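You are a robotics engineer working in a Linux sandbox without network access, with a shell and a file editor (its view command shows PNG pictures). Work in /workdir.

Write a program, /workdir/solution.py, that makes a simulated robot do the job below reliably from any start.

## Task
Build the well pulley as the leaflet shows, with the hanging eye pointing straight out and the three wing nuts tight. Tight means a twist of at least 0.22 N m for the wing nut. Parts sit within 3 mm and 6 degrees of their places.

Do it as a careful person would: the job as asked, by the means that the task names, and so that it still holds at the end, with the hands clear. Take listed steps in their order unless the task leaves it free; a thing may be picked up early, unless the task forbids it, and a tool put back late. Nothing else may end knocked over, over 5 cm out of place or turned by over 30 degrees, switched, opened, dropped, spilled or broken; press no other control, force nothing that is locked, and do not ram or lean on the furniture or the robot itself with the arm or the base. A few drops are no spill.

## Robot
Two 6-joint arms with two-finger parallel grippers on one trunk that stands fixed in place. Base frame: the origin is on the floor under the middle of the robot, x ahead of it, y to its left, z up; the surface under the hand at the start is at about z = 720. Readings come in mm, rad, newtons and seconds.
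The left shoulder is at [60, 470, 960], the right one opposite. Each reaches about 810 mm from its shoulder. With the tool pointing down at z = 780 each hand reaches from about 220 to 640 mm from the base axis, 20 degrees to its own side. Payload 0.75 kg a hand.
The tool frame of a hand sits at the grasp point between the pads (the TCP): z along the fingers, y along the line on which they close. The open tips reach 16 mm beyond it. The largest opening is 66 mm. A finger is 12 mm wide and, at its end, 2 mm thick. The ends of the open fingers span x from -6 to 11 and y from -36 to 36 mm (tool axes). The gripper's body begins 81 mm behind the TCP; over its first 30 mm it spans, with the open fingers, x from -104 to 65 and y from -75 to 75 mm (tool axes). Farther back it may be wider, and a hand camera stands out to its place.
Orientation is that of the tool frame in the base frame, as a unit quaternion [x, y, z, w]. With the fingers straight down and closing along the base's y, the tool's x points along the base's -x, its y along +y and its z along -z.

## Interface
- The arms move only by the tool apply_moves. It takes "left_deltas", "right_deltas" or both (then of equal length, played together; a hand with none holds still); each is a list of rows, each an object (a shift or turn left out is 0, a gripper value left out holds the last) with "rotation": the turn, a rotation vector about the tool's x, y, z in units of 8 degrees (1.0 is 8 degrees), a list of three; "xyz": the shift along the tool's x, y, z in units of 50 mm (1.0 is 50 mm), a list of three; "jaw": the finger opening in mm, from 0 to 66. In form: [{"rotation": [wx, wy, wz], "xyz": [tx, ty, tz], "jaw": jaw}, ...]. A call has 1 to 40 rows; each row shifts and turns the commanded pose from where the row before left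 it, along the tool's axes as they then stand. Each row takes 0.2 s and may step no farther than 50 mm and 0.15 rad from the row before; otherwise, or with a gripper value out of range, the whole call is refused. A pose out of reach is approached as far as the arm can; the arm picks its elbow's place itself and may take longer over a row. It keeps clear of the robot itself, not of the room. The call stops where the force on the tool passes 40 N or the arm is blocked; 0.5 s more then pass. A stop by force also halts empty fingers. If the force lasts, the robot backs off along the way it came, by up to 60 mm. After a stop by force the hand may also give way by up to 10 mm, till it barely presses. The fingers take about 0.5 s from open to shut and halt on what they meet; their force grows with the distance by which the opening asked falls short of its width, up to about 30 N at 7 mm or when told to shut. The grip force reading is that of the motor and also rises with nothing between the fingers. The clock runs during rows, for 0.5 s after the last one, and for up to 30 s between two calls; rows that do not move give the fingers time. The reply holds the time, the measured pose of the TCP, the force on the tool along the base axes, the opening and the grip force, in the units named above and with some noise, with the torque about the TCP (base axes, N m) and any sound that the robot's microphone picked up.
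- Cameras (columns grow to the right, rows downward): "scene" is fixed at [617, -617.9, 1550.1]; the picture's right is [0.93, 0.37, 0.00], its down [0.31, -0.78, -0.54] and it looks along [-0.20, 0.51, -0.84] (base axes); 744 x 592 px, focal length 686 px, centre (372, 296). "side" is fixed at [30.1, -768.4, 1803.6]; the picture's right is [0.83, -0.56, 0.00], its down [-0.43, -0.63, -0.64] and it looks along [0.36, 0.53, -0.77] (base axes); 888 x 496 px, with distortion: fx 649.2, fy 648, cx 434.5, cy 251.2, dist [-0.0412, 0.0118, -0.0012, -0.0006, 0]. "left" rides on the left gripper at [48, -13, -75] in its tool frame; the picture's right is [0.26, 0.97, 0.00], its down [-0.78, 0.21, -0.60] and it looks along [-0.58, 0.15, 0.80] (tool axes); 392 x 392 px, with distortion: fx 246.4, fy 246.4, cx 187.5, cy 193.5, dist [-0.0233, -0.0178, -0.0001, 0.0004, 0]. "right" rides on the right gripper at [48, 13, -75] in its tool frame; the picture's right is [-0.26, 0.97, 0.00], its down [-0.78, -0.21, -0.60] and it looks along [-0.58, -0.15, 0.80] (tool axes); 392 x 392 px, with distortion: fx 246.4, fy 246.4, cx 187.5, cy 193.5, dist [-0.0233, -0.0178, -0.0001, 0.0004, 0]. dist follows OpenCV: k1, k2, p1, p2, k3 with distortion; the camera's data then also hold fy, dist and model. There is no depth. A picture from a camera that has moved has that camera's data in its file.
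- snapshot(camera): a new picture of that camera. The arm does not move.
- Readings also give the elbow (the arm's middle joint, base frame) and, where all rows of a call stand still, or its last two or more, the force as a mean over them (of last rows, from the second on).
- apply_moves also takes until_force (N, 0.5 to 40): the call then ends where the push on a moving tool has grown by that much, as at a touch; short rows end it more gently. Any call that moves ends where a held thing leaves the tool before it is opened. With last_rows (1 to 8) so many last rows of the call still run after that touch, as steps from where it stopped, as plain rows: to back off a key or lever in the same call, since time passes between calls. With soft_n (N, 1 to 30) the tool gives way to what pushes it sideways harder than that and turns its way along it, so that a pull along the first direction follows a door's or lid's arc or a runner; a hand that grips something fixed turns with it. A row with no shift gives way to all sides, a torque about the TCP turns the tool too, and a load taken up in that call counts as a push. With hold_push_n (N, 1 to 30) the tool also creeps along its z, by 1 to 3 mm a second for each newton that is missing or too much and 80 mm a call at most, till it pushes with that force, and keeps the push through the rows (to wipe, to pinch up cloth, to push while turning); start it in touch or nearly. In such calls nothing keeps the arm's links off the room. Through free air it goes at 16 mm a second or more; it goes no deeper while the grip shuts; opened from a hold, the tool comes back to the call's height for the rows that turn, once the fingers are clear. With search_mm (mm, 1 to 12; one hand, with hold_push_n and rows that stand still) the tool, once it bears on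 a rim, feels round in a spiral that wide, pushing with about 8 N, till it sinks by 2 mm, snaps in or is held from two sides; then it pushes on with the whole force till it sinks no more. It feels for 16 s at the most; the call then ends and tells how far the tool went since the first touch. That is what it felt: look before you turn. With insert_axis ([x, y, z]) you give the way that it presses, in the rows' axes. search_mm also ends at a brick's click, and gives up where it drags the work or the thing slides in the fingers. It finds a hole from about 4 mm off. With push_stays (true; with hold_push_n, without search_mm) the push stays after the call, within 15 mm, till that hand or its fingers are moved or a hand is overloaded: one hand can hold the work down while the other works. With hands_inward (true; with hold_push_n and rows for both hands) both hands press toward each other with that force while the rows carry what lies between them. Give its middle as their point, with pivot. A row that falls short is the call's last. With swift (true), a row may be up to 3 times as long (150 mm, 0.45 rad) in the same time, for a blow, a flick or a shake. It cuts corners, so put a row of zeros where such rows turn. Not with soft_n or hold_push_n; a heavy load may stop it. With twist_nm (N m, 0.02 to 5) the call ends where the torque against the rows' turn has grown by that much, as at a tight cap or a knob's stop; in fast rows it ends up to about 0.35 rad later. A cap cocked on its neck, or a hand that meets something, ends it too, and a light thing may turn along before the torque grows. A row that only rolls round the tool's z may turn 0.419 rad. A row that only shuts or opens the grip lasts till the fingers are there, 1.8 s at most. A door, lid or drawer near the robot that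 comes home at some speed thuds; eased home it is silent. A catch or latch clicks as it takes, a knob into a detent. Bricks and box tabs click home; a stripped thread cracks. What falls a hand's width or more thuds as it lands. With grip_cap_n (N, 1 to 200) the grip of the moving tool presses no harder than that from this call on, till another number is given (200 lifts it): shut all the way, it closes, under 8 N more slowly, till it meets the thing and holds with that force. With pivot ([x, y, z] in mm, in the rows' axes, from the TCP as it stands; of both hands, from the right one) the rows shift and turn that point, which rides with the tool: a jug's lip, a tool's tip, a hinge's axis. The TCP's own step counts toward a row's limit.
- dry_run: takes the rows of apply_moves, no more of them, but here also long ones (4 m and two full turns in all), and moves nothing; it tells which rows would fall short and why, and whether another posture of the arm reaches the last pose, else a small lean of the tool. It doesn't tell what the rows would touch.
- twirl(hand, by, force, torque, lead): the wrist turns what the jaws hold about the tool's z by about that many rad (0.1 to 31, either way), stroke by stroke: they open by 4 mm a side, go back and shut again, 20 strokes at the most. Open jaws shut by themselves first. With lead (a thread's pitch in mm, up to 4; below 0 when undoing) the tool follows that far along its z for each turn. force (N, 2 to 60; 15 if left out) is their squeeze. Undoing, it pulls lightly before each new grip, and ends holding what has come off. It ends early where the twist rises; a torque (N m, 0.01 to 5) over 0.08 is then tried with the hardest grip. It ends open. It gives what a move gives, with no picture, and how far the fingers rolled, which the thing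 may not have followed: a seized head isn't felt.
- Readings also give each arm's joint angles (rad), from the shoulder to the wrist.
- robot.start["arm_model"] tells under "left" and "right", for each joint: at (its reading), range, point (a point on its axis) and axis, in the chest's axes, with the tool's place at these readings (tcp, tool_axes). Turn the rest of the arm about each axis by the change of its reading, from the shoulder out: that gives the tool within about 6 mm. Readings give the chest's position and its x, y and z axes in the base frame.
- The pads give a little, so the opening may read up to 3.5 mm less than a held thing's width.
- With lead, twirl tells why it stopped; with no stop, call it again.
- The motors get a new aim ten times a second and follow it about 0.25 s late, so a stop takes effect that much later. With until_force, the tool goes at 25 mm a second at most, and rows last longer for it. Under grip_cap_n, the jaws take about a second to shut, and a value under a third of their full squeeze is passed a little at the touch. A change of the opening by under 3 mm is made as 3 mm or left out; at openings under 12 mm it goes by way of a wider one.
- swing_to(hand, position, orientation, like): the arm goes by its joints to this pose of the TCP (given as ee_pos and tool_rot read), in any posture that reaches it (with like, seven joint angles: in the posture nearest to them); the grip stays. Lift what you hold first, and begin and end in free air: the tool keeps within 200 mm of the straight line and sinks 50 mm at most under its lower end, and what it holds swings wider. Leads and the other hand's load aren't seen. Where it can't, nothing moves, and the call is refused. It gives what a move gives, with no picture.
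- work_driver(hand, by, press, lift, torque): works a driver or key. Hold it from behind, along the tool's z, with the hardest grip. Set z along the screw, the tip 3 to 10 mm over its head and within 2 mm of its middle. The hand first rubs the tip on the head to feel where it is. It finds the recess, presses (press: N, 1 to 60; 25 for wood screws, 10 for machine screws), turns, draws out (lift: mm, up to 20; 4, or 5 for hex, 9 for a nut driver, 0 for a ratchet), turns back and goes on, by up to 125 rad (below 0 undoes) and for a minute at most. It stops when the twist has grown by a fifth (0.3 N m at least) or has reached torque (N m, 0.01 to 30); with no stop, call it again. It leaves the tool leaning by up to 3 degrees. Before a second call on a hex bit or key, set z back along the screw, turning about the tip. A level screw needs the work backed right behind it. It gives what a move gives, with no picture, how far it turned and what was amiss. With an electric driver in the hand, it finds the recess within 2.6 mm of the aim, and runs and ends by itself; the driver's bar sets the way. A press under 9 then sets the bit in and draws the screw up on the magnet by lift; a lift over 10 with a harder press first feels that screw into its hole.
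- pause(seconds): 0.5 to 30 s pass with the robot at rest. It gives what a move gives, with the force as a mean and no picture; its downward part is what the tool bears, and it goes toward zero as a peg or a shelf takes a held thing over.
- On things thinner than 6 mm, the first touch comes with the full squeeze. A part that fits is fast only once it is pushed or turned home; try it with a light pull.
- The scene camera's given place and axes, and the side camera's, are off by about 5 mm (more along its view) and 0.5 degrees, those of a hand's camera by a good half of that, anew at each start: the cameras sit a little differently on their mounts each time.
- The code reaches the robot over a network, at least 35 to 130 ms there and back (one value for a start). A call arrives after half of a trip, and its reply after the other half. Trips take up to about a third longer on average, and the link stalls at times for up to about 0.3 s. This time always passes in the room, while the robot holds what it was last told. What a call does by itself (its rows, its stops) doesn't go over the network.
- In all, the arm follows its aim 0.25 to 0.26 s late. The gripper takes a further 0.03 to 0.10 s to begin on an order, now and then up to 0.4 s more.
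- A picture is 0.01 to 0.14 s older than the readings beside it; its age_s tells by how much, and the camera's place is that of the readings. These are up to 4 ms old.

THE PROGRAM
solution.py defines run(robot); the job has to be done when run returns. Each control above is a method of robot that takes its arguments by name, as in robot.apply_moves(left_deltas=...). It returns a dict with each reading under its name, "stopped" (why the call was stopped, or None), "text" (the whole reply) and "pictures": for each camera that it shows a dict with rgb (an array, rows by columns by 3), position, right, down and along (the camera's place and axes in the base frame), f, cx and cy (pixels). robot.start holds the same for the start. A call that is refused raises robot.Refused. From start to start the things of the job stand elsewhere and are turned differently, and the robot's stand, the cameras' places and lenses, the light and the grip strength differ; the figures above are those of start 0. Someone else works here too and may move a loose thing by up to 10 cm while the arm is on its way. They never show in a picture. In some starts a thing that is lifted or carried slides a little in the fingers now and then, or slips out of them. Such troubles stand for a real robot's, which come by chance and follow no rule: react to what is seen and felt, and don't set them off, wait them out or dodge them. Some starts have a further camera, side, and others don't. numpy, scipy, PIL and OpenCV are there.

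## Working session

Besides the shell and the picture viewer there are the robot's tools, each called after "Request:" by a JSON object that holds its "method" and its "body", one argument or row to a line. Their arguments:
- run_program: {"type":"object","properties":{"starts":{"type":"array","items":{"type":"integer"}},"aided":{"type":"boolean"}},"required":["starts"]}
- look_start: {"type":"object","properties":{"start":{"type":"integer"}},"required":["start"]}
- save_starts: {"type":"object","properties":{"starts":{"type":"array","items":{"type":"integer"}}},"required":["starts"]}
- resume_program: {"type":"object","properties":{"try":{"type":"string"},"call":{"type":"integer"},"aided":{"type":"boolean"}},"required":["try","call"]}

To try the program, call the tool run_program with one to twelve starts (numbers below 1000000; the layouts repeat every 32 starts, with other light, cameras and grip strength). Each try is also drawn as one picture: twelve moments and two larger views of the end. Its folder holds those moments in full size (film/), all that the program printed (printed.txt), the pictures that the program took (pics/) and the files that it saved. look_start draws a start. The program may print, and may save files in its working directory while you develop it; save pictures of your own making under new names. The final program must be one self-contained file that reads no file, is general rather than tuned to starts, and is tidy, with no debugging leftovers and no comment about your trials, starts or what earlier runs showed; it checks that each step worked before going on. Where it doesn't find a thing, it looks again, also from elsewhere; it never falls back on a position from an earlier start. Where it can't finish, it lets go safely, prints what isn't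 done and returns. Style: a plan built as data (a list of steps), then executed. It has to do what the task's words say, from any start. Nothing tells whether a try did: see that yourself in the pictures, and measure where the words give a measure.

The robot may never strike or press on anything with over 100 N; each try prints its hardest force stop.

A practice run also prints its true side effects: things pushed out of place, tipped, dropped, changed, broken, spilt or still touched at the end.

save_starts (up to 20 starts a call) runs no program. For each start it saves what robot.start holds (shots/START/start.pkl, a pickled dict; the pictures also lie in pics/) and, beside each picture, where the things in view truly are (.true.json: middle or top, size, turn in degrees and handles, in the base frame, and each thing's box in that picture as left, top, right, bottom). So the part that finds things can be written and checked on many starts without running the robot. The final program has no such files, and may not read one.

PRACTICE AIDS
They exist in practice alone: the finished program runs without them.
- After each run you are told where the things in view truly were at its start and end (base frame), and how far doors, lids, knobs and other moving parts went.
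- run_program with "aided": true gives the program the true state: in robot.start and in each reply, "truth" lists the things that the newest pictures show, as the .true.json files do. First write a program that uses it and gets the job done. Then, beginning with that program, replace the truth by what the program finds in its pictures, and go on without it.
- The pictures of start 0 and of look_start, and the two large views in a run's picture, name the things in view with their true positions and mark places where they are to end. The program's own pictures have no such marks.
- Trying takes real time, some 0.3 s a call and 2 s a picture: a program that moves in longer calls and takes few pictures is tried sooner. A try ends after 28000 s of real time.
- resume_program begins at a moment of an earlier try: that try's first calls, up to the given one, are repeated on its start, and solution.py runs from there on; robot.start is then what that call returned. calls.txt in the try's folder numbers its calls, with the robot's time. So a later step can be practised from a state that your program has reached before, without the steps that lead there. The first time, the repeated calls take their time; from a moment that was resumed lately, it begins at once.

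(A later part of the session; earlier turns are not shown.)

Request:
{"method": "run_program", "body": {
  "starts": [400,401,402,403,406,409,414,415]
}}

```text
start 400: the program ran to its end; ended at 3691 s after 2245 calls; force stops 1, the hardest at 40 N; side effects: none; picture: runs/035_start400/film.png
truly, at the start (base frame, mm): studded strap middle [465.0, -75.0, 753.0], turned -90.0 degrees; nylon washer middle [403.0, -340.0, 739.0], turned -89.0 degrees; nylon washer middle [403.0, -398.0, 739.0], turned -89.0 degrees; brass bush middle [330.0, -295.0, 742.0], turned -146.0 degrees; pulley wheel middle [432.0, 165.0, 742.0], turned -90.0 degrees; spacer sleeve middle [369.0, -260.0, 747.0], turned -119.0 degrees; hanging eye middle [530.0, -414.0, 736.0], turned -179.0 degrees; drilled strap middle [432.0, 280.0, 739.0], turned 0.0 degrees; wing nut middle [293.0, -248.0, 728.0], turned -24.0 degrees; wing nut middle [336.0, -341.0, 739.0], turned -89.0 degrees; wing nut middle [344.0, -411.0, 736.0], turned 160.0 degrees; rubber work mat middle [465.0, -75.0, 722.0], turned -90.0 degrees; small parts board middle [408.0, -339.0, 732.0], turned -89.0 degrees; wheel board middle [432.0, 210.0, 729.0], turned -90.0 degrees; leaflet middle [650.0, -60.0, 853.0], turned -90.0 degrees; blue t-shirt middle [464.0, -706.0, 765.0], its own corners (two of the hem, then the upper outer ends) [[563.0, -750.0, 722.0], [530.0, -731.0, 721.0], [560.0, -666.0, 750.0], [561.0, -681.0, 724.0]], the middle of its top edge [405.0, -684.0, 798.0], 12% lying open
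truly, at the end (base frame, mm): studded strap middle [423.0, -105.0, 753.0], turned -102.0 degrees; nylon washer middle [423.0, -105.0, 762.0], turned -135.0 degrees; nylon washer middle [423.0, -105.0, 731.0], turned -145.0 degrees; brass bush middle [423.0, -106.0, 746.0], turned -11.0 degrees; pulley wheel middle [423.0, -105.0, 746.0], turned -69.0 degrees; spacer sleeve middle [438.0, -33.0, 747.0], turned -72.0 degrees; hanging eye middle [401.0, -205.0, 747.0], turned -102.0 degrees; drilled strap middle [423.0, -105.0, 766.0], turned 78.0 degrees; wing nut middle [423.0, -105.0, 778.0], turned -111.0 degrees; wing nut middle [407.0, -178.0, 778.0], turned -123.0 degrees; wing nut middle [439.0, -33.0, 778.0], turned -122.0 degrees; small parts board middle [408.0, -339.0, 732.0], turned -89.0 degrees; wheel board middle [431.0, 210.0, 729.0], turned -91.0 degrees; low wooden stool middle [613.0, 550.0, 790.0], turned -93.0 degrees; blue t-shirt middle [464.0, -706.0, 765.0], its own corners (two of the hem, then the upper outer ends) [[563.0, -750.0, 722.0], [530.0, -731.0, 721.0], [560.0, -666.0, 750.0], [561.0, -681.0, 724.0]], the middle of its top edge [405.0, -684.0, 798.0], 12% lying open
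Done: find the kit.
Done: lay the studded strap on the mat.
Done: put a washer on the middle stud.
  the right hand did not get there: stopped in row 12 (right hand): the held thing left the tool; the commanded pose is now the measured one
Done: put the bush on the middle stud.
Done: put the wheel on the bush.
Done: put the second washer on the middle stud.
Done: put the sleeve on one end stud.
Done: put the eye on the other end stud.
Done: put the drilled strap on the studs.
Done: bring the drilled strap right down.
Done: point the eye straight out.
Done: run a wing nut down over the eye.
Done: run a wing nut down over the wheel.
Done: run a wing nut down over the sleeve.
Done: see that the eye still points straight out.
  the right hand did not get there: stopped in row 3 (right hand): the force on the tool passed its limit at 40 N (the readings are from after the stop); the commanded pose is now the measured one
The nut has taken a twist of 1.18 N m.
Done: tighten the nut over the eye.
The nut has taken a twist of 1.27 N m.
Done: tighten the nut over the sleeve.
  the fingers shut to 11.8 mm on the nut's hub
  the fingers shut to 11.8 mm on the nut's hub
  the left hand did not get there: stopped in row 1 (left hand): the held thing left the tool; the commanded pose is now the measured one
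  the fingers shut to 12.0 mm on the nut's hub
  the fingers shut to 11.9 mm on the nut's hub
  the left hand did not get there: stopped in row 3 (left hand): the held thing left the tool; the commanded pose is now the measured one
  the left hand did not get there: stopped in row 1 (left hand): the held thing left the tool; the commanded pose is now the measured one
  the fingers shut to 0.0 mm on the nut's hub
  the fingers shut to 0.0 mm on the nut's hub
Not done: tighten the nut over the wheel; check the pulley.

start 401: the program ran to its end; ended at 1373 s after 732 calls; force stops 0; side effects: none; picture: runs/035_start401/film.png
truly, at the start (base frame, mm): studded strap middle [547.0, -39.0, 753.0], turned -83.0 degrees; nylon washer middle [510.0, -290.0, 739.0], turned -90.0 degrees; nylon washer middle [510.0, -348.0, 739.0], turned -90.0 degrees; brass bush middle [411.0, -306.0, 742.0], turned -90.0 degrees; pulley wheel middle [516.0, 246.0, 742.0], turned -91.0 degrees; spacer sleeve middle [398.0, -183.0, 728.0], turned -150.0 degrees; hanging eye middle [631.0, -351.0, 736.0], turned -118.0 degrees; drilled strap middle [519.0, 361.0, 739.0], turned -1.0 degrees; wing nut middle [555.0, -231.0, 735.0], turned 166.0 degrees; wing nut middle [443.0, -290.0, 739.0], turned -90.0 degrees; wing nut middle [460.0, -348.0, 735.0], turned -54.0 degrees; small parts board middle [515.0, -290.0, 732.0], turned -90.0 degrees; rubber work mat middle [547.0, -39.0, 722.0], turned -83.0 degrees; wheel board middle [517.0, 291.0, 729.0], turned -91.0 degrees; blue t-shirt middle [563.0, -656.0, 765.0], its own corners (two of the hem, then the upper outer ends) [[663.0, -700.0, 722.0], [630.0, -681.0, 721.0], [660.0, -616.0, 750.0], [660.0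, -631.0, 724.0]], the middle of its top edge [505.0, -634.0, 798.0], 12% lying open; leaflet middle [750.0, -10.0, 853.0], turned -90.0 degrees
truly, at the end (base frame, mm): studded strap middle [495.0, -58.0, 753.0], turned -90.0 degrees; nylon washer middle [495.0, -58.0, 731.0], turned -52.0 degrees; nylon washer middle [494.0, -58.0, 762.0], turned -45.0 degrees; brass bush middle [494.0, -58.0, 746.0], turned -38.0 degrees; pulley wheel middle [494.0, -58.0, 746.0], turned -99.0 degrees; spacer sleeve middle [495.0, 16.0, 747.0], turned -21.0 degrees; hanging eye middle [495.0, -160.0, 746.0], turned -90.0 degrees; drilled strap middle [577.0, -20.0, 727.0], turned 94.0 degrees; wing nut middle [555.0, -231.0, 735.0], turned 166.0 degrees; wing nut middle [443.0, -290.0, 739.0], turned -90.0 degrees; wing nut middle [460.0, -348.0, 735.0], turned -54.0 degrees; wheel board middle [517.0, 291.0, 729.0], turned -91.0 degrees; small parts board middle [515.0, -290.0, 732.0], turned -90.0 degrees; blue t-shirt middle [563.0, -656.0, 765.0], its own corners (two of the hem, then the upper outer ends) [[663.0, -700.0, 722.0], [630.0, -681.0, 721.0], [660.0, -616.0, 750.0], [660.0, -631.0, 724.0]], the middle of its top edge [505.0, -634.0, 798.0], 12% lying open
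Done: find the kit.
Done: lay the studded strap on the mat.
Done: put a washer on the middle stud.
Done: put the bush on the middle stud.
Done: put the wheel on the bush.
Done: put the second washer on the middle stud.
Done: put the sleeve on one end stud.
Done: put the eye on the other end stud.
  the left hand did not get there: stopped in row 24 (left hand): the held thing left the tool; the commanded pose is now the measured one
  no grip takes the drilled strap to its stud
  no grip takes the drilled strap to its stud
  no grip takes the drilled strap to its stud
  no grip takes the drilled strap to its stud
  no grip takes the drilled strap to its stud
  no grip takes the drilled strap to its stud
  no grip takes the drilled strap to its stud
  no grip takes the drilled strap to its stud
Not done: put the drilled strap on the studs; bring the drilled strap right down; point the eye straight out; run a wing nut down over the eye; run a wing nut down over the wheel; run a wing nut down over the sleeve; see that the eye still points straight out; tighten the nut over the eye; tighten the nut over the sleeve; tighten the nut over the wheel; check the pulley.

start 402: the program ran to its end; ended at 2060 s after 1348 calls; force stops 0; side effects: none; picture: runs/035_start402/film.png
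truly, at the start (base frame, mm): studded strap middle [524.0, -37.0, 753.0], turned -85.0 degrees; nylon washer middle [510.0, -290.0, 739.0], turned -90.0 degrees; nylon washer middle [510.0, -348.0, 739.0], turned -90.0 degrees; brass bush middle [574.0, -246.0, 742.0], turned -25.0 degrees; pulley wheel middle [540.0, 193.0, 742.0], turned 94.0 degrees; spacer sleeve middle [611.0, -229.0, 747.0], turned -150.0 degrees; hanging eye middle [580.0, -319.0, 745.0], turned -90.0 degrees; drilled strap middle [511.0, 353.0, 739.0], turned -6.0 degrees; wing nut middle [443.0, -232.0, 739.0], turned -90.0 degrees; wing nut middle [444.0, -303.0, 735.0], turned 157.0 degrees; wing nut middle [457.0, -356.0, 736.0], turned -25.0 degrees; small parts board middle [515.0, -290.0, 732.0], turned -90.0 degrees; rubber work mat middle [524.0, -37.0, 722.0], turned -85.0 degrees; wheel board middle [503.0, 283.0, 729.0], turned -96.0 degrees; leaflet middle [750.0, -10.0, 853.0], turned -90.0 degrees; blue t-shirt middle [564.0, -656.0, 765.0], its own corners (two of the hem, then the upper outer ends) [[663.0, -700.0, 722.0], [630.0, -681.0, 721.0], [660.0, -616.0, 750.0], [661.0, -631.0, 724.0]], the middle of its top edge [505.0, -634.0, 798.0], 12% lying open
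truly, at the end (base frame, mm): studded strap middle [470.0, -31.0, 753.0], turned -95.0 degrees; nylon washer middle [470.0, -31.0, 762.0], turned -41.0 degrees; nylon washer middle [470.0, -31.0, 731.0], turned -43.0 degrees; pulley wheel middle [470.0, -32.0, 746.0], turned 89.0 degrees; spacer sleeve middle [476.0, 43.0, 747.0], turned -169.0 degrees; hanging eye middle [462.0, -133.0, 747.0], turned -94.0 degrees; drilled strap middle [471.0, -31.0, 766.0], turned 85.0 degrees; wing nut middle [464.0, -105.0, 778.0], turned 47.0 degrees; wing nut middle [476.0, 43.0, 778.0], turned -42.0 degrees; wing nut middle [470.0, -31.0, 778.0], turned -50.0 degrees; wheel board middle [500.0, 286.0, 729.0], turned -97.0 degrees; small parts board middle [515.0, -290.0, 732.0], turned -90.0 degrees; blue t-shirt middle [564.0, -656.0, 765.0], its own corners (two of the hem, then the upper outer ends) [[663.0, -700.0, 722.0], [630.0, -681.0, 721.0], [660.0, -616.0, 750.0], [661.0, -631.0, 724.0]], the middle of its top edge [505.0, -634.0, 798.0], 12% lying open
Done: find the kit.
Done: lay the studded strap on the mat.
Done: put a washer on the middle stud.
Done: put the bush on the middle stud.
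Done: put the wheel on the bush.
Done: put the second washer on the middle stud.
Done: put the sleeve on one end stud.
Done: put the eye on the other end stud.
Done: put the drilled strap on the studs.
Done: bring the drilled strap right down.
Done: point the eye straight out.
Done: run a wing nut down over the eye.
Done: run a wing nut down over the wheel.
Done: run a wing nut down over the sleeve.
Done: see that the eye still points straight out.
The nut has taken a twist of 1.18 N m.
Done: tighten the nut over the eye.
The nut has taken a twist of 1.38 N m.
Done: tighten the nut over the sleeve.
The nut has taken a twist of 0.40 N m.
Done: tighten the nut over the wheel.
Done: check the pulley.

start 403: the program ran to its end; ended at 2650 s after 1595 calls; force stops 0; side effects: none; picture: runs/035_start403/film.png
truly, at the start (base frame, mm): studded strap middle [435.0, -85.0, 753.0], turned -89.0 degrees; nylon washer middle [410.0, -340.0, 739.0], turned -90.0 degrees; nylon washer middle [410.0, -398.0, 739.0], turned -90.0 degrees; brass bush middle [295.0, -350.0, 728.0], turned 105.0 degrees; pulley wheel middle [417.0, 180.0, 742.0], turned -86.0 degrees; spacer sleeve middle [401.0, -268.0, 747.0], turned 79.0 degrees; hanging eye middle [480.0, -369.0, 745.0], turned -90.0 degrees; drilled strap middle [409.0, 295.0, 739.0], turned 4.0 degrees; wing nut middle [298.0, -277.0, 727.0], turned -144.0 degrees; wing nut middle [348.0, -378.0, 736.0], turned 68.0 degrees; wing nut middle [442.0, -451.0, 726.0], turned -25.0 degrees; small parts board middle [415.0, -340.0, 732.0], turned -90.0 degrees; rubber work mat middle [435.0, -85.0, 722.0], turned -89.0 degrees; blue t-shirt middle [464.0, -706.0, 765.0], its own corners (two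 of the hem, then the upper outer ends) [[563.0, -750.0, 722.0], [530.0, -731.0, 721.0], [560.0, -666.0, 750.0], [561.0, -681.0, 724.0]], the middle of its top edge [405.0, -684.0, 798.0], 12% lying open; wheel board middle [414.0, 225.0, 729.0], turned -86.0 degrees; leaflet middle [645.0, -69.0, 853.0], turned -91.0 degrees
truly, at the end (base frame, mm): studded strap middle [383.0, -66.0, 753.0], turned -104.0 degrees; nylon washer middle [383.0, -66.0, 731.0], turned -56.0 degrees; nylon washer middle [384.0, -65.0, 762.0], turned 41.0 degrees; brass bush middle [383.0, -65.0, 746.0], turned 140.0 degrees; pulley wheel middle [383.0, -65.0, 746.0], turned -148.0 degrees; spacer sleeve middle [401.0, 7.0, 747.0], turned 18.0 degrees; hanging eye middle [359.0, -165.0, 747.0], turned -104.0 degrees; drilled strap middle [384.0, -66.0, 766.0], turned 76.0 degrees; wing nut middle [401.0, 6.0, 778.0], turned 55.0 degrees; wing nut middle [366.0, -138.0, 778.0], turned -88.0 degrees; wing nut middle [383.0, -66.0, 778.0], turned -124.0 degrees; small parts board middle [416.0, -340.0, 732.0], turned -91.0 degrees; wheel board middle [414.0, 225.0, 729.0], turned -86.0 degrees; low wooden stool middle [613.0, 550.0, 790.0], turned -93.0 degrees; blue t-shirt middle [464.0, -706.0, 765.0], its own corners (two of the hem, then the upper outer ends) [[563.0, -750.0, 722.0], [530.0, -731.0, 721.0], [560.0, -666.0, 750.0], [561.0, -681.0, 724.0]], the middle of its top edge [405.0, -684.0, 798.0], 12% lying open
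Done: find the kit.
Done: lay the studded strap on the mat.
Done: put a washer on the middle stud.
Done: put the bush on the middle stud.
Done: put the wheel on the bush.
Done: put the second washer on the middle stud.
Done: put the sleeve on one end stud.
Done: put the eye on the other end stud.
Done: put the drilled strap on the studs.
Done: bring the drilled strap right down.
Done: point the eye straight out.
  the fingers shut to 10.2 mm on the nut
Done: run a wing nut down over the eye.
Done: run a wing nut down over the wheel.
  the fingers shut to 10.2 mm on the nut
Done: run a wing nut down over the sleeve.
Done: see that the eye still points straight out.
The nut has taken a twist of 1.15 N m.
Done: tighten the nut over the eye.
  the left hand did not get there: row 1 (row 1: the arm can't take that pose from this posture; short by 0.0 mm and 0.052 rad)
The nut has taken a twist of 1.16 N m.
Done: tighten the nut over the sleeve.
The nut has taken a twist of 0.39 N m.
Done: tighten the nut over the wheel.
Done: check the pulley.

start 406: the program ran to its end; ended at 2250 s after 1360 calls; force stops 0; side effects: none; picture: runs/035_start406/film.png
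truly, at the start (base frame, mm): studded strap middle [507.0, -29.0, 753.0], turned -89.0 degrees; nylon washer middle [459.0, -289.0, 739.0], turned -87.0 degrees; nylon washer middle [463.0, -347.0, 739.0], turned -87.0 degrees; brass bush middle [437.0, -185.0, 728.0], turned -30.0 degrees; pulley wheel middle [479.0, 228.0, 742.0], turned -88.0 degrees; spacer sleeve middle [440.0, -247.0, 747.0], turned -78.0 degrees; hanging eye middle [531.0, -315.0, 745.0], turned -87.0 degrees; drilled strap middle [476.0, 343.0, 739.0], turned 2.0 degrees; wing nut middle [389.0, -235.0, 739.0], turned -87.0 degrees; wing nut middle [438.0, -404.0, 726.0], turned -76.0 degrees; wing nut middle [396.0, -351.0, 739.0], turned -87.0 degrees; small parts board middle [464.0, -289.0, 732.0], turned -87.0 degrees; rubber work mat middle [507.0, -29.0, 722.0], turned -89.0 degrees; wheel board middle [478.0, 273.0, 729.0], turned -88.0 degrees; leaflet middle [700.0, -10.0, 853.0], turned -90.0 degrees; blue t-shirt middle [513.0, -656.0, 765.0], its own corners (two of the hem, then the upper outer ends) [[613.0, -700.0, 722.0], [580.0, -681.0, 721.0], [610.0, -616.0, 750.0], [610.0, -631.0, 724.0]], the middle of its top edge [455.0, -634.0, 798.0], 12% lying open
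truly, at the end (base frame, mm): studded strap middle [449.0, -37.0, 753.0], turned -91.0 degrees; nylon washer middle [449.0, -37.0, 762.0], turned -85.0 degrees; nylon washer middle [449.0, -37.0, 731.0], turned -77.0 degrees; pulley wheel middle [449.0, -38.0, 746.0], turned -166.0 degrees; spacer sleeve middle [450.0, 37.0, 747.0], turned -104.0 degrees; hanging eye middle [448.0, -139.0, 747.0], turned -87.0 degrees; drilled strap middle [449.0, -37.0, 766.0], turned 89.0 degrees; wing nut middle [449.0, -37.0, 778.0], turned 146.0 degrees; wing nut middle [450.0, 37.0, 778.0], turned 142.0 degrees; wing nut middle [447.0, -111.0, 778.0], turned 60.0 degrees; small parts board middle [463.0, -290.0, 732.0], turned -87.0 degrees; wheel board middle [478.0, 273.0, 729.0], turned -88.0 degrees; blue t-shirt middle [513.0, -656.0, 765.0], its own corners (two of the hem, then the upper outer ends) [[613.0, -700.0, 722.0], [580.0, -681.0, 721.0], [610.0, -616.0, 750.0], [610.0, -631.0, 724.0]], the middle of its top edge [455.0, -634.0, 798.0], 12% lying open
Done: find the kit.
Done: lay the studded strap on the mat.
Done: put a washer on the middle stud.
Done: put the bush on the middle stud.
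Done: put the wheel on the bush.
Done: put the second washer on the middle stud.
Done: put the sleeve on one end stud.
Done: put the eye on the other end stud.
Done: put the drilled strap on the studs.
Done: bring the drilled strap right down.
  the eye is not seen on its stud
  the eye is not seen on its stud
  the eye is not seen on its stud
  the eye is not seen on its stud
Done: point the eye straight out.
Done: run a wing nut down over the eye.
Done: run a wing nut down over the wheel.
Done: run a wing nut down over the sleeve.
Done: see that the eye still points straight out.
The nut has taken a twist of 1.19 N m.
Done: tighten the nut over the eye.
The nut has taken a twist of 1.29 N m.
Done: tighten the nut over the sleeve.
The nut has taken a twist of 0.42 N m.
Done: tighten the nut over the wheel.
Done: check the pulley.

start 409: the program ran to its end; ended at 2261 s after 1439 calls; force stops 0; side effects: none; picture: runs/035_start409/film.png
truly, at the start (base frame, mm): studded strap middle [565.0, 25.0, 753.0], turned -90.0 degrees; nylon washer middle [510.0, -240.0, 739.0], turned -90.0 degrees; nylon washer middle [510.0, -298.0, 739.0], turned -90.0 degrees; brass bush middle [549.0, -191.0, 742.0], turned 146.0 degrees; pulley wheel middle [521.0, 292.0, 742.0], turned -81.0 degrees; spacer sleeve middle [390.0, -215.0, 728.0], turned 77.0 degrees; hanging eye middle [580.0, -269.0, 745.0], turned -90.0 degrees; drilled strap middle [503.0, 405.0, 739.0], turned 9.0 degrees; wing nut middle [443.0, -182.0, 739.0], turned -90.0 degrees; wing nut middle [443.0, -240.0, 739.0], turned -90.0 degrees; wing nut middle [449.0, -286.0, 735.0], turned -2.0 degrees; small parts board middle [515.0, -240.0, 732.0], turned -90.0 degrees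; rubber work mat middle [565.0, 25.0, 722.0], turned -90.0 degrees; blue t-shirt middle [563.0, -606.0, 765.0], its own corners (two of the hem, then the upper outer ends) [[663.0, -650.0, 722.0], [630.0, -631.0, 721.0], [660.0, -566.0, 750.0], [660.0, -581.0, 724.0]], the middle of its top edge [505.0, -584.0, 798.0], 12% lying open; wheel board middle [514.0, 336.0, 729.0], turned -81.0 degrees; leaflet middle [750.0, 40.0, 853.0], turned -90.0 degrees
truly, at the end (base frame, mm): studded strap middle [505.0, -17.0, 753.0], turned -97.0 degrees; nylon washer middle [504.0, -18.0, 762.0], turned -44.0 degrees; nylon washer middle [504.0, -17.0, 731.0], turned -37.0 degrees; brass bush middle [504.0, -17.0, 746.0], turned 172.0 degrees; pulley wheel middle [504.0, -17.0, 746.0], turned -69.0 degrees; spacer sleeve middle [514.0, 56.0, 747.0], turned 115.0 degrees; hanging eye middle [493.0, -119.0, 747.0], turned -96.0 degrees; drilled strap middle [505.0, -17.0, 766.0], turned 83.0 degrees; wing nut middle [505.0, -17.0, 778.0], turned 158.0 degrees; wing nut middle [496.0, -91.0, 778.0], turned 99.0 degrees; wing nut middle [514.0, 56.0, 778.0], turned -134.0 degrees; wheel board middle [514.0, 336.0, 729.0], turned -81.0 degrees; small parts board middle [511.0, -241.0, 732.0], turned -90.0 degrees; blue t-shirt middle [563.0, -606.0, 765.0], its own corners (two of the hem, then the upper outer ends) [[663.0, -650.0, 722.0], [630.0, -631.0, 721.0], [660.0, -566.0, 750.0], [660.0, -581.0, 724.0]], the middle of its top edge [505.0, -584.0, 798.0], 12% lying open
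Done: find the kit.
Done: lay the studded strap on the mat.
Done: put a washer on the middle stud.
Done: put the bush on the middle stud.
Done: put the wheel on the bush.
Done: put the second washer on the middle stud.
Done: put the sleeve on one end stud.
Done: put the eye on the other end stud.
Done: put the drilled strap on the studs.
Done: bring the drilled strap right down.
Done: point the eye straight out.
Done: run a wing nut down over the eye.
Done: run a wing nut down over the wheel.
Done: run a wing nut down over the sleeve.
Done: see that the eye still points straight out.
The nut has taken a twist of 1.44 N m.
Done: tighten the nut over the eye.
The nut has taken a twist of 1.26 N m.
Done: tighten the nut over the sleeve.
The nut has taken a twist of 0.39 N m.
Done: tighten the nut over the wheel.
Done: check the pulley.

start 414: the program ran to its end; ended at 2181 s after 1399 calls; force stops 0; side effects: none; picture: runs/035_start414/film.png
truly, at the start (base frame, mm): studded strap middle [465.0, -75.0, 753.0], turned -90.0 degrees; nylon washer middle [410.0, -340.0, 739.0], turned -90.0 degrees; nylon washer middle [410.0, -398.0, 739.0], turned -90.0 degrees; brass bush middle [370.0, -242.0, 733.0], turned 57.0 degrees; pulley wheel middle [418.0, 174.0, 742.0], turned -96.0 degrees; spacer sleeve middle [484.0, -227.0, 730.0], turned -179.0 degrees; hanging eye middle [480.0, -369.0, 745.0], turned -90.0 degrees; drilled strap middle [429.0, 289.0, 739.0], turned -6.0 degrees; wing nut middle [522.0, -269.0, 730.0], turned -70.0 degrees; wing nut middle [343.0, -340.0, 739.0], turned -90.0 degrees; wing nut middle [468.0, -451.0, 726.0], turned 51.0 degrees; small parts board middle [415.0, -340.0, 732.0], turned -90.0 degrees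; rubber work mat middle [465.0, -75.0, 722.0], turned -90.0 degrees; wheel board middle [422.0, 219.0, 729.0], turned -96.0 degrees; blue t-shirt middle [463.0, -706.0, 765.0], its own corners (two of the hem, then the upper outer ends) [[563.0, -750.0, 722.0], [530.0, -731.0, 721.0], [560.0, -666.0, 750.0], [560.0, -681.0, 724.0]], the middle of its top edge [405.0, -684.0, 798.0], 12% lying open; leaflet middle [650.0, -60.0, 853.0], turned -90.0 degrees
truly, at the end (base frame, mm): studded strap middle [417.0, -52.0, 753.0], turned -102.0 degrees; nylon washer middle [416.0, -52.0, 762.0], turned -116.0 degrees; brass bush middle [417.0, -52.0, 746.0], turned -28.0 degrees; pulley wheel middle [416.0, -52.0, 746.0], turned -86.0 degrees; spacer sleeve middle [431.0, 20.0, 747.0], turned 42.0 degrees; hanging eye middle [396.0, -152.0, 747.0], turned -101.0 degrees; drilled strap middle [417.0, -52.0, 766.0], turned 78.0 degrees; wing nut middle [417.0, -52.0, 778.0], turned 24.0 degrees; wing nut middle [402.0, -124.0, 778.0], turned -102.0 degrees; wing nut middle [432.0, 21.0, 778.0], turned -79.0 degrees; small parts board middle [412.0, -343.0, 732.0], turned -91.0 degrees; wheel board middle [422.0, 219.0, 729.0], turned -96.0 degrees; low wooden stool middle [613.0, 550.0, 790.0], turned -93.0 degrees; blue t-shirt middle [463.0, -706.0, 765.0], its own corners (two of the hem, then the upper outer ends) [[563.0, -750.0, 722.0], [530.0, -731.0, 721.0], [560.0, -666.0, 750.0], [560.0, -681.0, 724.0]], the middle of its top edge [405.0, -684.0, 798.0], 12% lying open
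Done: find the kit.
Done: lay the studded strap on the mat.
Done: put a washer on the middle stud.
Done: put the bush on the middle stud.
Done: put the wheel on the bush.
Done: put the second washer on the middle stud.
Done: put the sleeve on one end stud.
Done: put the eye on the other end stud.
Done: put the drilled strap on the studs.
Done: bring the drilled strap right down.
Done: point the eye straight out.
Done: run a wing nut down over the eye.
Done: run a wing nut down over the wheel.
Done: run a wing nut down over the sleeve.
Done: see that the eye still points straight out.
The nut has taken a twist of 1.20 N m.
Done: tighten the nut over the eye.
The nut has taken a twist of 1.19 N m.
Done: tighten the nut over the sleeve.
The nut has taken a twist of 0.42 N m.
Done: tighten the nut over the wheel.
Done: check the pulley.

start 415: the program ran to its end; ended at 2248 s after 1400 calls; force stops 0; side effects: none; picture: runs/035_start415/film.png
truly, at the start (base frame, mm): studded strap middle [446.0, -89.0, 753.0], turned -85.0 degrees; nylon washer middle [410.0, -343.0, 739.0], turned -89.0 degrees; nylon washer middle [411.0, -401.0, 739.0], turned -89.0 degrees; brass bush middle [328.0, -297.0, 742.0], turned -157.0 degrees; pulley wheel middle [418.0, 163.0, 742.0], turned -95.0 degrees; spacer sleeve middle [396.0, -285.0, 747.0], turned 48.0 degrees; hanging eye middle [481.0, -370.0, 745.0], turned -88.0 degrees; drilled strap middle [428.0, 277.0, 739.0], turned -5.0 degrees; wing nut middle [293.0, -418.0, 726.0], turned -88.0 degrees; wing nut middle [343.0, -345.0, 739.0], turned -89.0 degrees; wing nut middle [544.0, -406.0, 726.0], turned -27.0 degrees; small parts board middle [415.0, -343.0, 732.0], turned -89.0 degrees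; rubber work mat middle [446.0, -89.0, 722.0], turned -85.0 degrees; wheel board middle [422.0, 207.0, 729.0], turned -95.0 degrees; blue t-shirt middle [464.0, -706.0, 765.0], its own corners (two of the hem, then the upper outer ends) [[563.0, -750.0, 722.0], [530.0, -731.0, 721.0], [560.0, -666.0, 750.0], [561.0, -681.0, 724.0]], the middle of its top edge [405.0, -684.0, 798.0], 12% lying open; leaflet middle [650.0, -60.0, 853.0], turned -90.0 degrees
truly, at the end (base frame, mm): studded strap middle [386.0, -71.0, 753.0], turned -87.0 degrees; nylon washer middle [386.0, -71.0, 762.0], turned 58.0 degrees; nylon washer middle [386.0, -71.0, 731.0], turned 40.0 degrees; brass bush middle [386.0, -71.0, 746.0], turned 148.0 degrees; pulley wheel middle [387.0, -72.0, 746.0], turned -152.0 degrees; spacer sleeve middle [381.0, 3.0, 747.0], turned 68.0 degrees; hanging eye middle [392.0, -173.0, 747.0], turned -87.0 degrees; drilled strap middle [386.0, -71.0, 766.0], turned 93.0 degrees; wing nut middle [382.0, 3.0, 778.0], turned -109.0 degrees; wing nut middle [390.0, -145.0, 778.0], turned 136.0 degrees; wing nut middle [386.0, -71.0, 778.0], turned 108.0 degrees; small parts board middle [414.0, -343.0, 732.0], turned -89.0 degrees; wheel board middle [422.0, 207.0, 729.0], turned -95.0 degrees; low wooden stool middle [613.0, 550.0, 790.0], turned -93.0 degrees; blue t-shirt middle [464.0, -706.0, 765.0], its own corners (two of the hem, then the upper outer ends) [[563.0, -750.0, 722.0], [530.0, -731.0, 721.0], [560.0, -666.0, 750.0], [561.0, -681.0, 724.0]], the middle of its top edge [405.0, -684.0, 798.0], 12% lying open
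Done: find the kit.
Done: lay the studded strap on the mat.
Done: put a washer on the middle stud.
Done: put the bush on the middle stud.
Done: put the wheel on the bush.
Done: put the second washer on the middle stud.
Done: put the sleeve on one end stud.
Done: put the eye on the other end stud.
Done: put the drilled strap on the studs.
Done: bring the drilled strap right down.
Done: point the eye straight out.
Done: run a wing nut down over the eye.
Done: run a wing nut down over the wheel.
Done: run a wing nut down over the sleeve.
Done: see that the eye still points straight out.
The nut has taken a twist of 1.15 N m.
Done: tighten the nut over the eye.
The nut has taken a twist of 1.41 N m.
Done: tighten the nut over the sleeve.
The nut has taken a twist of 0.39 N m.
Done: tighten the nut over the wheel.
Done: check the pulley.
```

```bash
cd /workdir; cp solution.py tmp/solution_035.py; ls runs/035_start400 runs/035_start400/film; ls runs/035_start400/pics | wc -l; ls runs/035_start400/pics | tail -8; tail -5 runs/035_start400/calls.txt | cut -c1-400; df -h /workdir | tail -1
```

```text
runs/035_start400:
calls.txt
film
film.png
pics
printed.txt
solution.py

runs/035_start400/film:
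00_0s.png
01_94s.png
02_188s.png
03_373s.png
04_584s.png
05_990s.png
06_1227s.png
07_1679s.png
08_2076s.png
09_2838s.png
10_3318s.png
11_3691s.png
822
983_left.json
983_left.png
986_left.json
986_left.png
989_right.json
989_right.png
991_right.json
991_right.png
2241 3678.8 s apply_moves
2242 3680.4 s apply_moves
2243 3681.7 s apply_moves
2244 3685.3 s apply_moves
2245 3690.9 s apply_moves
/dev/vda        252G  8.8G   73G  11% /
```

View /workdir/runs/035_start400/film.png

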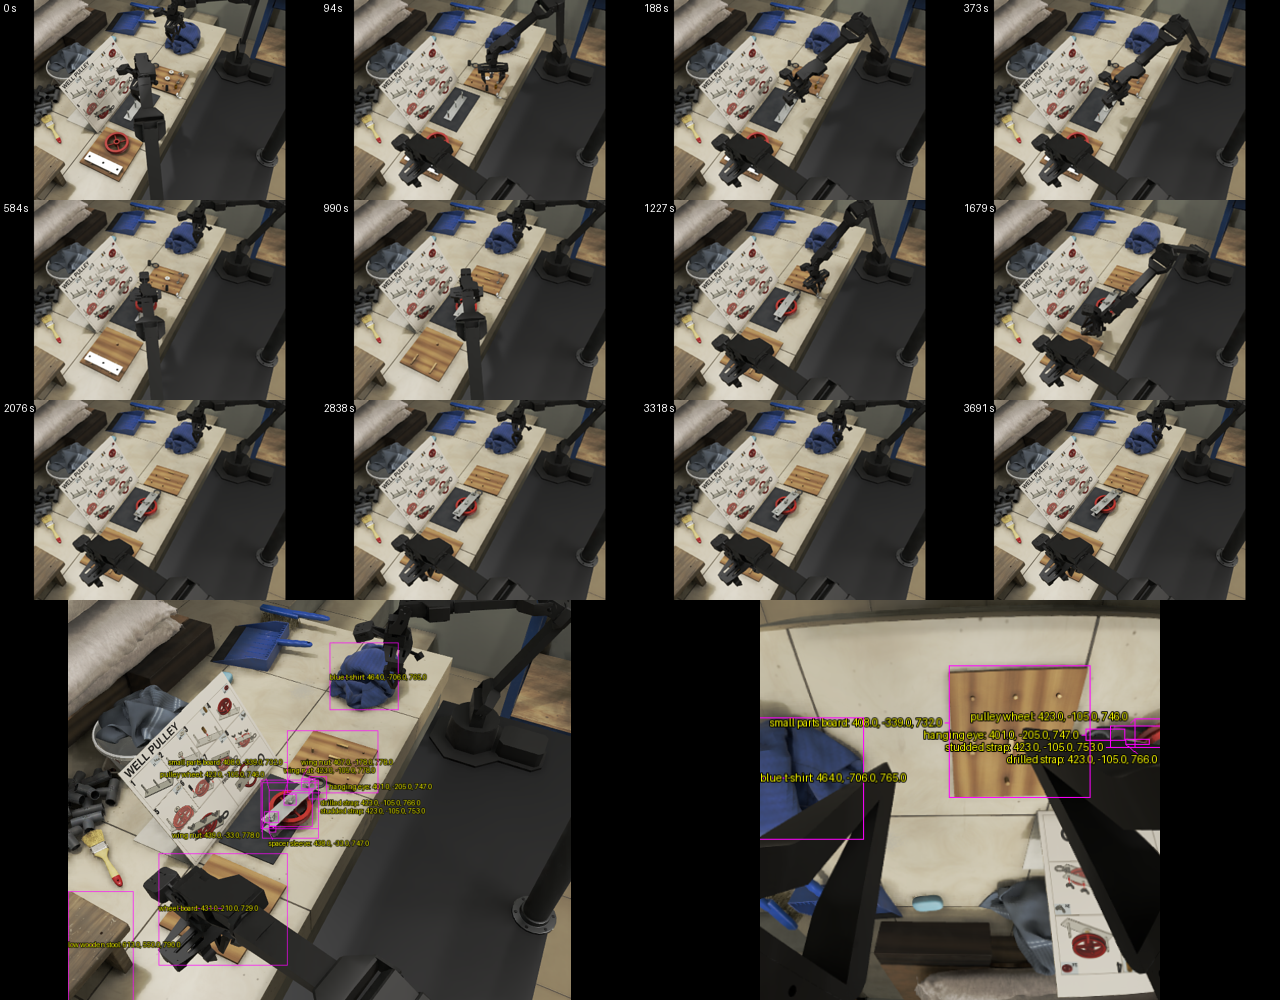

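View /workdir/runs/035_start401/film.png

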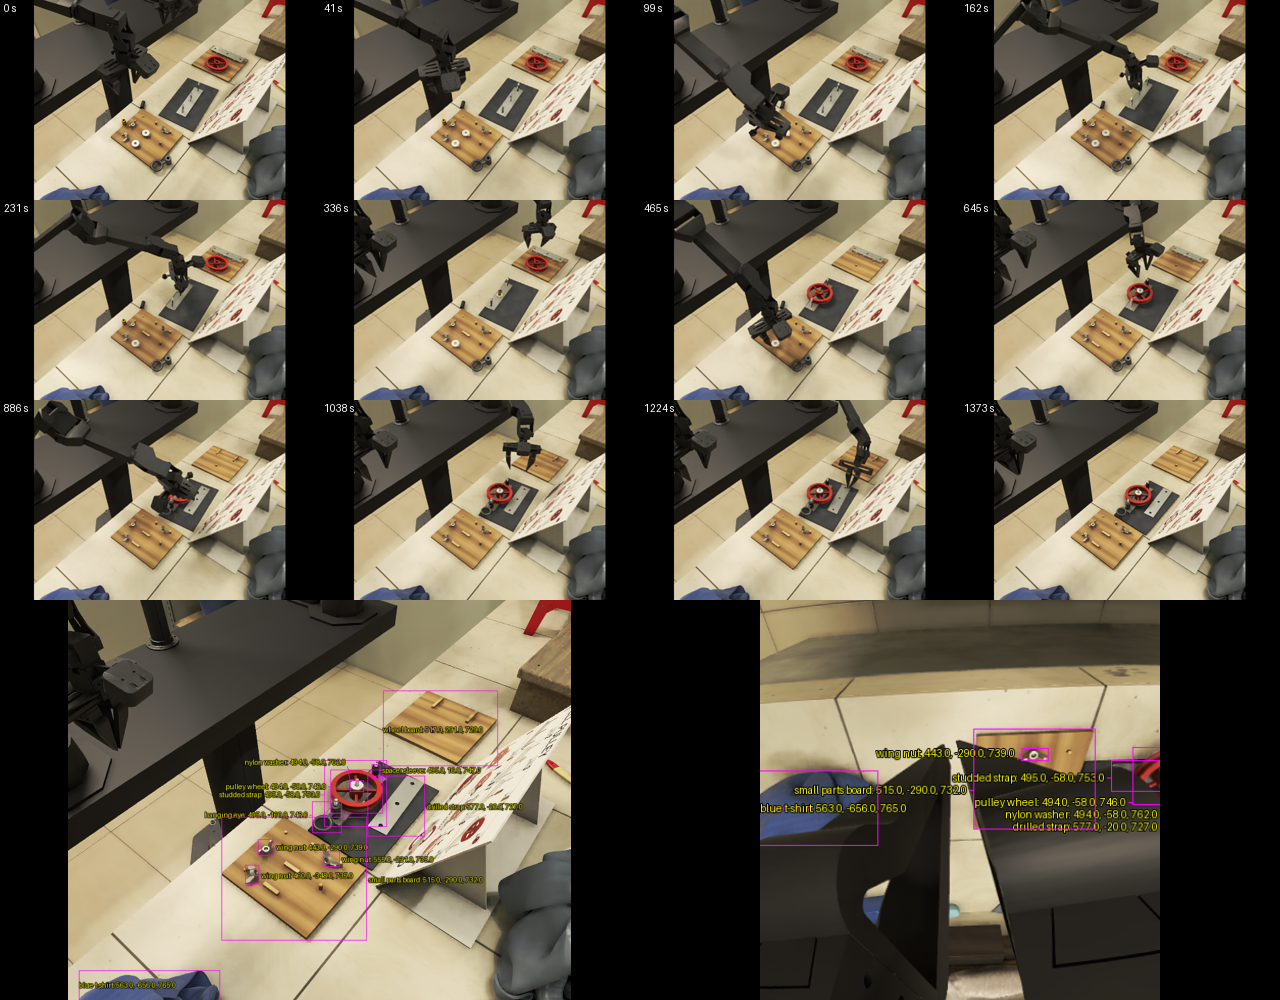

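```bash
cd /workdir; ls -la --time-style=full-iso runs/035_start4*/film.png; ls -la --time-style=full-iso runs/035_start400/pics | sort -k7 | sed -n '5p;$p'; cat runs/035_start400/printed.txt | tail -15; ls runs/035_start400/pics | grep png | sort -n | tail -110 | tr '\n' ' '; cat runs/035_start400/pics/2236_left.json 2>/dev/null | head -30; cat dev/rv.py
```

```text
-rw-r--r-- 1 agent agent 1249620 1970-01-01 00:00:00.000000000 +0000 runs/035_start400/film.png
-rw-r--r-- 1 agent agent 1311117 1970-01-01 00:00:00.000000000 +0000 runs/035_start401/film.png
-rw-r--r-- 1 agent agent 1242740 1970-01-01 00:00:00.000000000 +0000 runs/035_start402/film.png
-rw-r--r-- 1 agent agent 1177094 1970-01-01 00:00:00.000000000 +0000 runs/035_start403/film.png
-rw-r--r-- 1 agent agent 1227155 1970-01-01 00:00:00.000000000 +0000 runs/035_start406/film.png
-rw-r--r-- 1 agent agent 1277711 1970-01-01 00:00:00.000000000 +0000 runs/035_start409/film.png
-rw-r--r-- 1 agent agent 1313492 1970-01-01 00:00:00.000000000 +0000 runs/035_start414/film.png
-rw-r--r-- 1 agent agent 1323031 1970-01-01 00:00:00.000000000 +0000 runs/035_start415/film.png
-rw-r--r-- 1 agent agent 217426 1970-01-01 00:00:00.000000000 +0000 000_right.png
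drwxr-xr-x 4 agent agent   4096 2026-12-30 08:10:54.982262729 +0000 ..
  the right hand did not get there: stopped in row 3 (right hand): the force on the tool passed its limit at 40 N (the readings are from after the stop); the commanded pose is now the measured one
The nut has taken a twist of 1.18 N m.
Done: tighten the nut over the eye.
The nut has taken a twist of 1.27 N m.
Done: tighten the nut over the sleeve.
  the fingers shut to 11.8 mm on the nut's hub
  the fingers shut to 11.8 mm on the nut's hub
  the left hand did not get there: stopped in row 1 (left hand): the held thing left the tool; the commanded pose is now the measured one
  the fingers shut to 12.0 mm on the nut's hub
  the fingers shut to 11.9 mm on the nut's hub
  the left hand did not get there: stopped in row 3 (left hand): the held thing left the tool; the commanded pose is now the measured one
  the left hand did not get there: stopped in row 1 (left hand): the held thing left the tool; the commanded pose is now the measured one
  the fingers shut to 0.0 mm on the nut's hub
  the fingers shut to 0.0 mm on the nut's hub
Not done: tighten the nut over the wheel; check the pulley.
1596_right.png 1598_right.png 1612_right.png 1617_left.png 1619_left.png 1635_left.png 1644_right.png 1646_right.png 1648_right.png 1650_right.png 1654_left.png 1656_left.png 1668_left.png 1675_right.png 1677_right.png 1690_right.png 1695_left.png 1697_left.png 1711_left.png 1720_right.png 1722_right.png 1724_right.png 1726_right.png 1730_left.png 1732_left.png 1751_left.png 1758_right.png 1760_right.png 1773_right.png 1778_left.png 1780_left.png 1797_left.png 1815_right.png 1817_right.png 1819_right.png 1821_right.png 1825_left.png 1827_left.png 1841_left.png 1848_right.png 1850_right.png 1861_right.png 1866_left.png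 1868_left.png 1885_left.png 1894_right.png 1896_right.png 1898_right.png 1900_right.png 1903_left.png 1906_left.png 1920_left.png 1927_right.png 1929_right.png 1946_right.png 1951_left.png 1953_left.png 1969_left.png 1978_right.png 1980_right.png 1982_right.png 1984_right.png 1987_left.png 1989_left.png 2004_left.png 2011_right.png 2013_right.png 2026_right.png 2031_left.png 2033_left.png 2051_left.png 2068_right.png 2070_right.png 2072_right.png 2074_right.png 2077_left.png 2079_left.png 2096_left.png 2104_right.png 2106_right.png 2119_right.png 2124_left.png 2126_left.png 2140_left.png 2154_right.png 2156_right.png 2158_right.png 2160_right.png 2163_left.png 2165_left.png 2179_left.png 2186_right.png 2188_right.png 2206_right.png 2212_left.png 2214_left.png 2228_left.png 2237_right.png 2239_right.png 2241_right.png 2243_right.png 2246_left.png 2248_left.png 2262_left.png 2269_right.png 2271_right.png 2285_right.png 2290_left.png 2292_left.png 2311_left.png import sys;sys.path[:0]=['/workdir/tmp','/workdir/dev']
from harness import *
import glob
def rundir(n,s): return '/workdir/runs/%03d_start%d'%(n,s)
def shots(d):
    S,log=pickle.load(open(d+'/shots.pkl','rb'));F=sorted((f for f in glob.glob(d+'/pics/*.png') if '/000_' not in f),key=lambda f:int(f.split('/')[-1].split('_')[0]))
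    for s,f in zip(S[len(S)-len(F):] if len(F)<len(S) else S,F[-len(S):]): s.append(f)
    return S,log
def picture(d,S):
    v=S[0];v.rgb=cv2.imread(S[4])[...,::-1].copy();v.free=np.ones(v.rgb.shape[:2],np.uint8);return v
def crop(d,S,z=2,half=None,kind=None,pairs=True,pt=vec(2,0,20)):
    v=picture(d,S);c=S[2].out(pt)
    if kind: c=min((p.out(SHAPES[k].centre) for k,p in S[1] if k==kind),key=lambda p:norm(v.pixels(p)-190)+1000*(v.pose.into(p)[2]<0))
    return overlay(v,[(SHAPES[k],p) for k,p in S[1]] if pairs else [],z,(c,half) if half else None)
def show(items,z=2,n=4,half=None,**k):
    "items: (run, start, [shot numbers as in the log]) ..."
    ims=[]
    for r,s,idx in items:
        d=rundir(r,s);S=shots(d)[0]
        ims+=[crop(d,S[i-1],z,half,**k) for i in idx]
    tile(ims,n)
def calls(r,s,a,b,h='right'):
    for n,k,kw,x in shots(rundir(r,s))[1]:
        if a<=n<=b and k=='apply_moves':
            m=[key for key in kw if 'deltas' in key][0];h=m.split('_')[0]
            print(n,h[0],len(kw[m]),x[h+'_ee_pos'],'F',x[h+'_ft_force'],'w',x[h+'_grip_width'],np.round(x[h+'_joint angles'],2)[[0,1,3,4,5,6]].tolist(),(x['stopped'] or '')[:50])
def aims(r,s,a,b,h='right'):
    "commanded joints against measured ones, call by call"
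    st=pickle.load(open(glob.glob(f'/workdir/shots/{s%32}/start.pkl')[0],'rb'));arm=Arm(st,h);cmd=None
    for n,k,kw,x in shots(rundir(r,s))[1]:
        if cmd is None: cmd=arm.read(st)
        if k!='apply_moves' or h+'_deltas' not in kw: continue
        path=[]
        for row in kw[h+'_deltas']:
            cmd=cmd@Pose(vec(*row.get('xyz',(0,0,0)))*50,rot(vec(*row.get('rotation',(0,0,0)))*8*DEG));path.append(arm.inverse(cmd))
        q=arm.inverse(arm.read(x))
        if a<=n<=b:
            i=int(x['stopped'].split('row ')[1].split()[0])-1 if x['stopped'] and 'row ' in x['stopped'] else -1
            print(n,len(path),'q',(q/DEG).round(1),'aim-q',((path[i]-q)/DEG).round(1),'F',x[h+'_ft_force'],'w',x[h+'_grip_width'],(x['stopped'] or '')[11:70])
        if x['stopped']: cmd=arm.read(x)
import json
class Fake:
    Refused=RuntimeError
    def __init__(s,start): s.start=start
def start_of(d):
    if os.path.exists(d+'/start.pkl'): return pickle.load(open(d+'/start.pkl','rb'))
    return pickle.load(open('/workdir/shots/%d/start.pkl'%(int(d.split('start')[-1])%32),'rb'))
def refeed(rig,s):
    "a view rebuilt from a logged shot"
    w=s[0];pic=dict(rgb=cv2.imread(s[4])[...,::-1].copy(),position=w.pose.p,right=w.pose.R[:,0],down=w.pose.R[:,1],along=w.pose.R[:,2],f=w.f[0],fy=w.f[1],cx=w.middle[0]+.5,cy=w.middle[1]+.5,dist=w.dist)
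    for n,h in rig.hands.items(): rig._note_joints(h,w.joints[n])
    v=View(w.name,pic,w.joints,w.jaws);rig.tracker.mask_fingers(v);return v
def truths(L,upto=1e9):
    T={}
    for n,k,kw,x in L:
        if n<=upto:
            for t in x.get('truth',[]): T[t['name']]=t
    return T
def rig_at(r,st,shot,cls=None):
    "a builder whose things lie as at a logged shot"
    d=rundir(r,st);S,L=shots(d);rig=(cls or Builder)(Fake(start_of(d)));used=[]
    for k,p in S[shot-1][1]:
        t=next(t for t in rig.tracker.things if t.kind==k and t not in used);used.append(t);t.pose=p
    return rig
def rig_full(r,st,shot,cls=None,seats=()):
    "a builder as at a logged shot: arm errors fitted to the logged camera poses, parts on seats held by the base"
    d=rundir(r,st);S,L=shots(d);rig=rig_at(r,st,shot,cls);T=rig.tracker
    for t in T.things:
        if t.pose is not None: T.put(t,t.pose,(.5,.5,.2,.003,.003,.005))
    for name in rig.hands:
        mine=[s[0] for s in S[:shot] if s[0].name==name][-14:]
        for it in range(3):
            cov=T.cov.copy()
            for w in mine:
                v=copy.copy(w);tw=T.aim(v);rows=twist_about_origin(-v.pose.p)@tw
                for i in range(6):
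                    T.aim(v);miss=np.r_[w.pose.p-v.pose.p,rotvec(w.pose.R@v.pose.R.T)]
                    T._take_in(rows[i],miss[i],(1.5,.4*DEG)[i>2])
            if it<2: T.cov=cov
    for seat in seats:
        t=min((t for t in rig.all(seat.kind) if t.holder is None and t.pose is not None),key=lambda t:norm(t.pose.p-rig.stud(seat,seat.height)))
        T.put(t,rig.base.pose.inv()@t.pose,SEATED/2,rig.base);rig.seated[seat]=t
    return rig,S,L
STACK=[LOW_WASHER,BUSH,WHEEL,HIGH_WASHER,SLEEVE,EYE,TOP_STRAP]
def scatter(series,w=260,h=260,title=''):
    "series: (x,y,colour)"
    im=np.full((h,w,3),255,np.uint8);xs=np.concatenate([s[0] for s in series]);ys=np.concatenate([s[1] for s in series])
    x0,x1=np.percentile(xs,(.5,99.5));y0,y1=np.percentile(ys,(.5,99.5))
    f=lambda x,y:(int(10+(x-x0)/(x1-x0+1e-9)*(w-20)),int(h-20-(y-y0)/(y1-y0+1e-9)*(h-40)))
    cv2.line(im,f(x0,0),f(x1,0),(200,200,200));cv2.line(im,f(0,y0),f(0,y1),(200,200,200))
    for X_,Y_,c in series:
        for x,y in zip(X_,Y_): cv2.circle(im,f(x,y),1,c,-1)
    cv2.putText(im,'%s y %.2f..%.2f'%(title,y0,y1),(3,12),0,.4,(0,0,0));cv2.putText(im,'x %.2f..%.2f'%(x0,x1),(3,h-4),0,.4,(0,0,0));cv2.rectangle(im,(0,0),(w-1,h-1),(0,0,0))
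    return im
```

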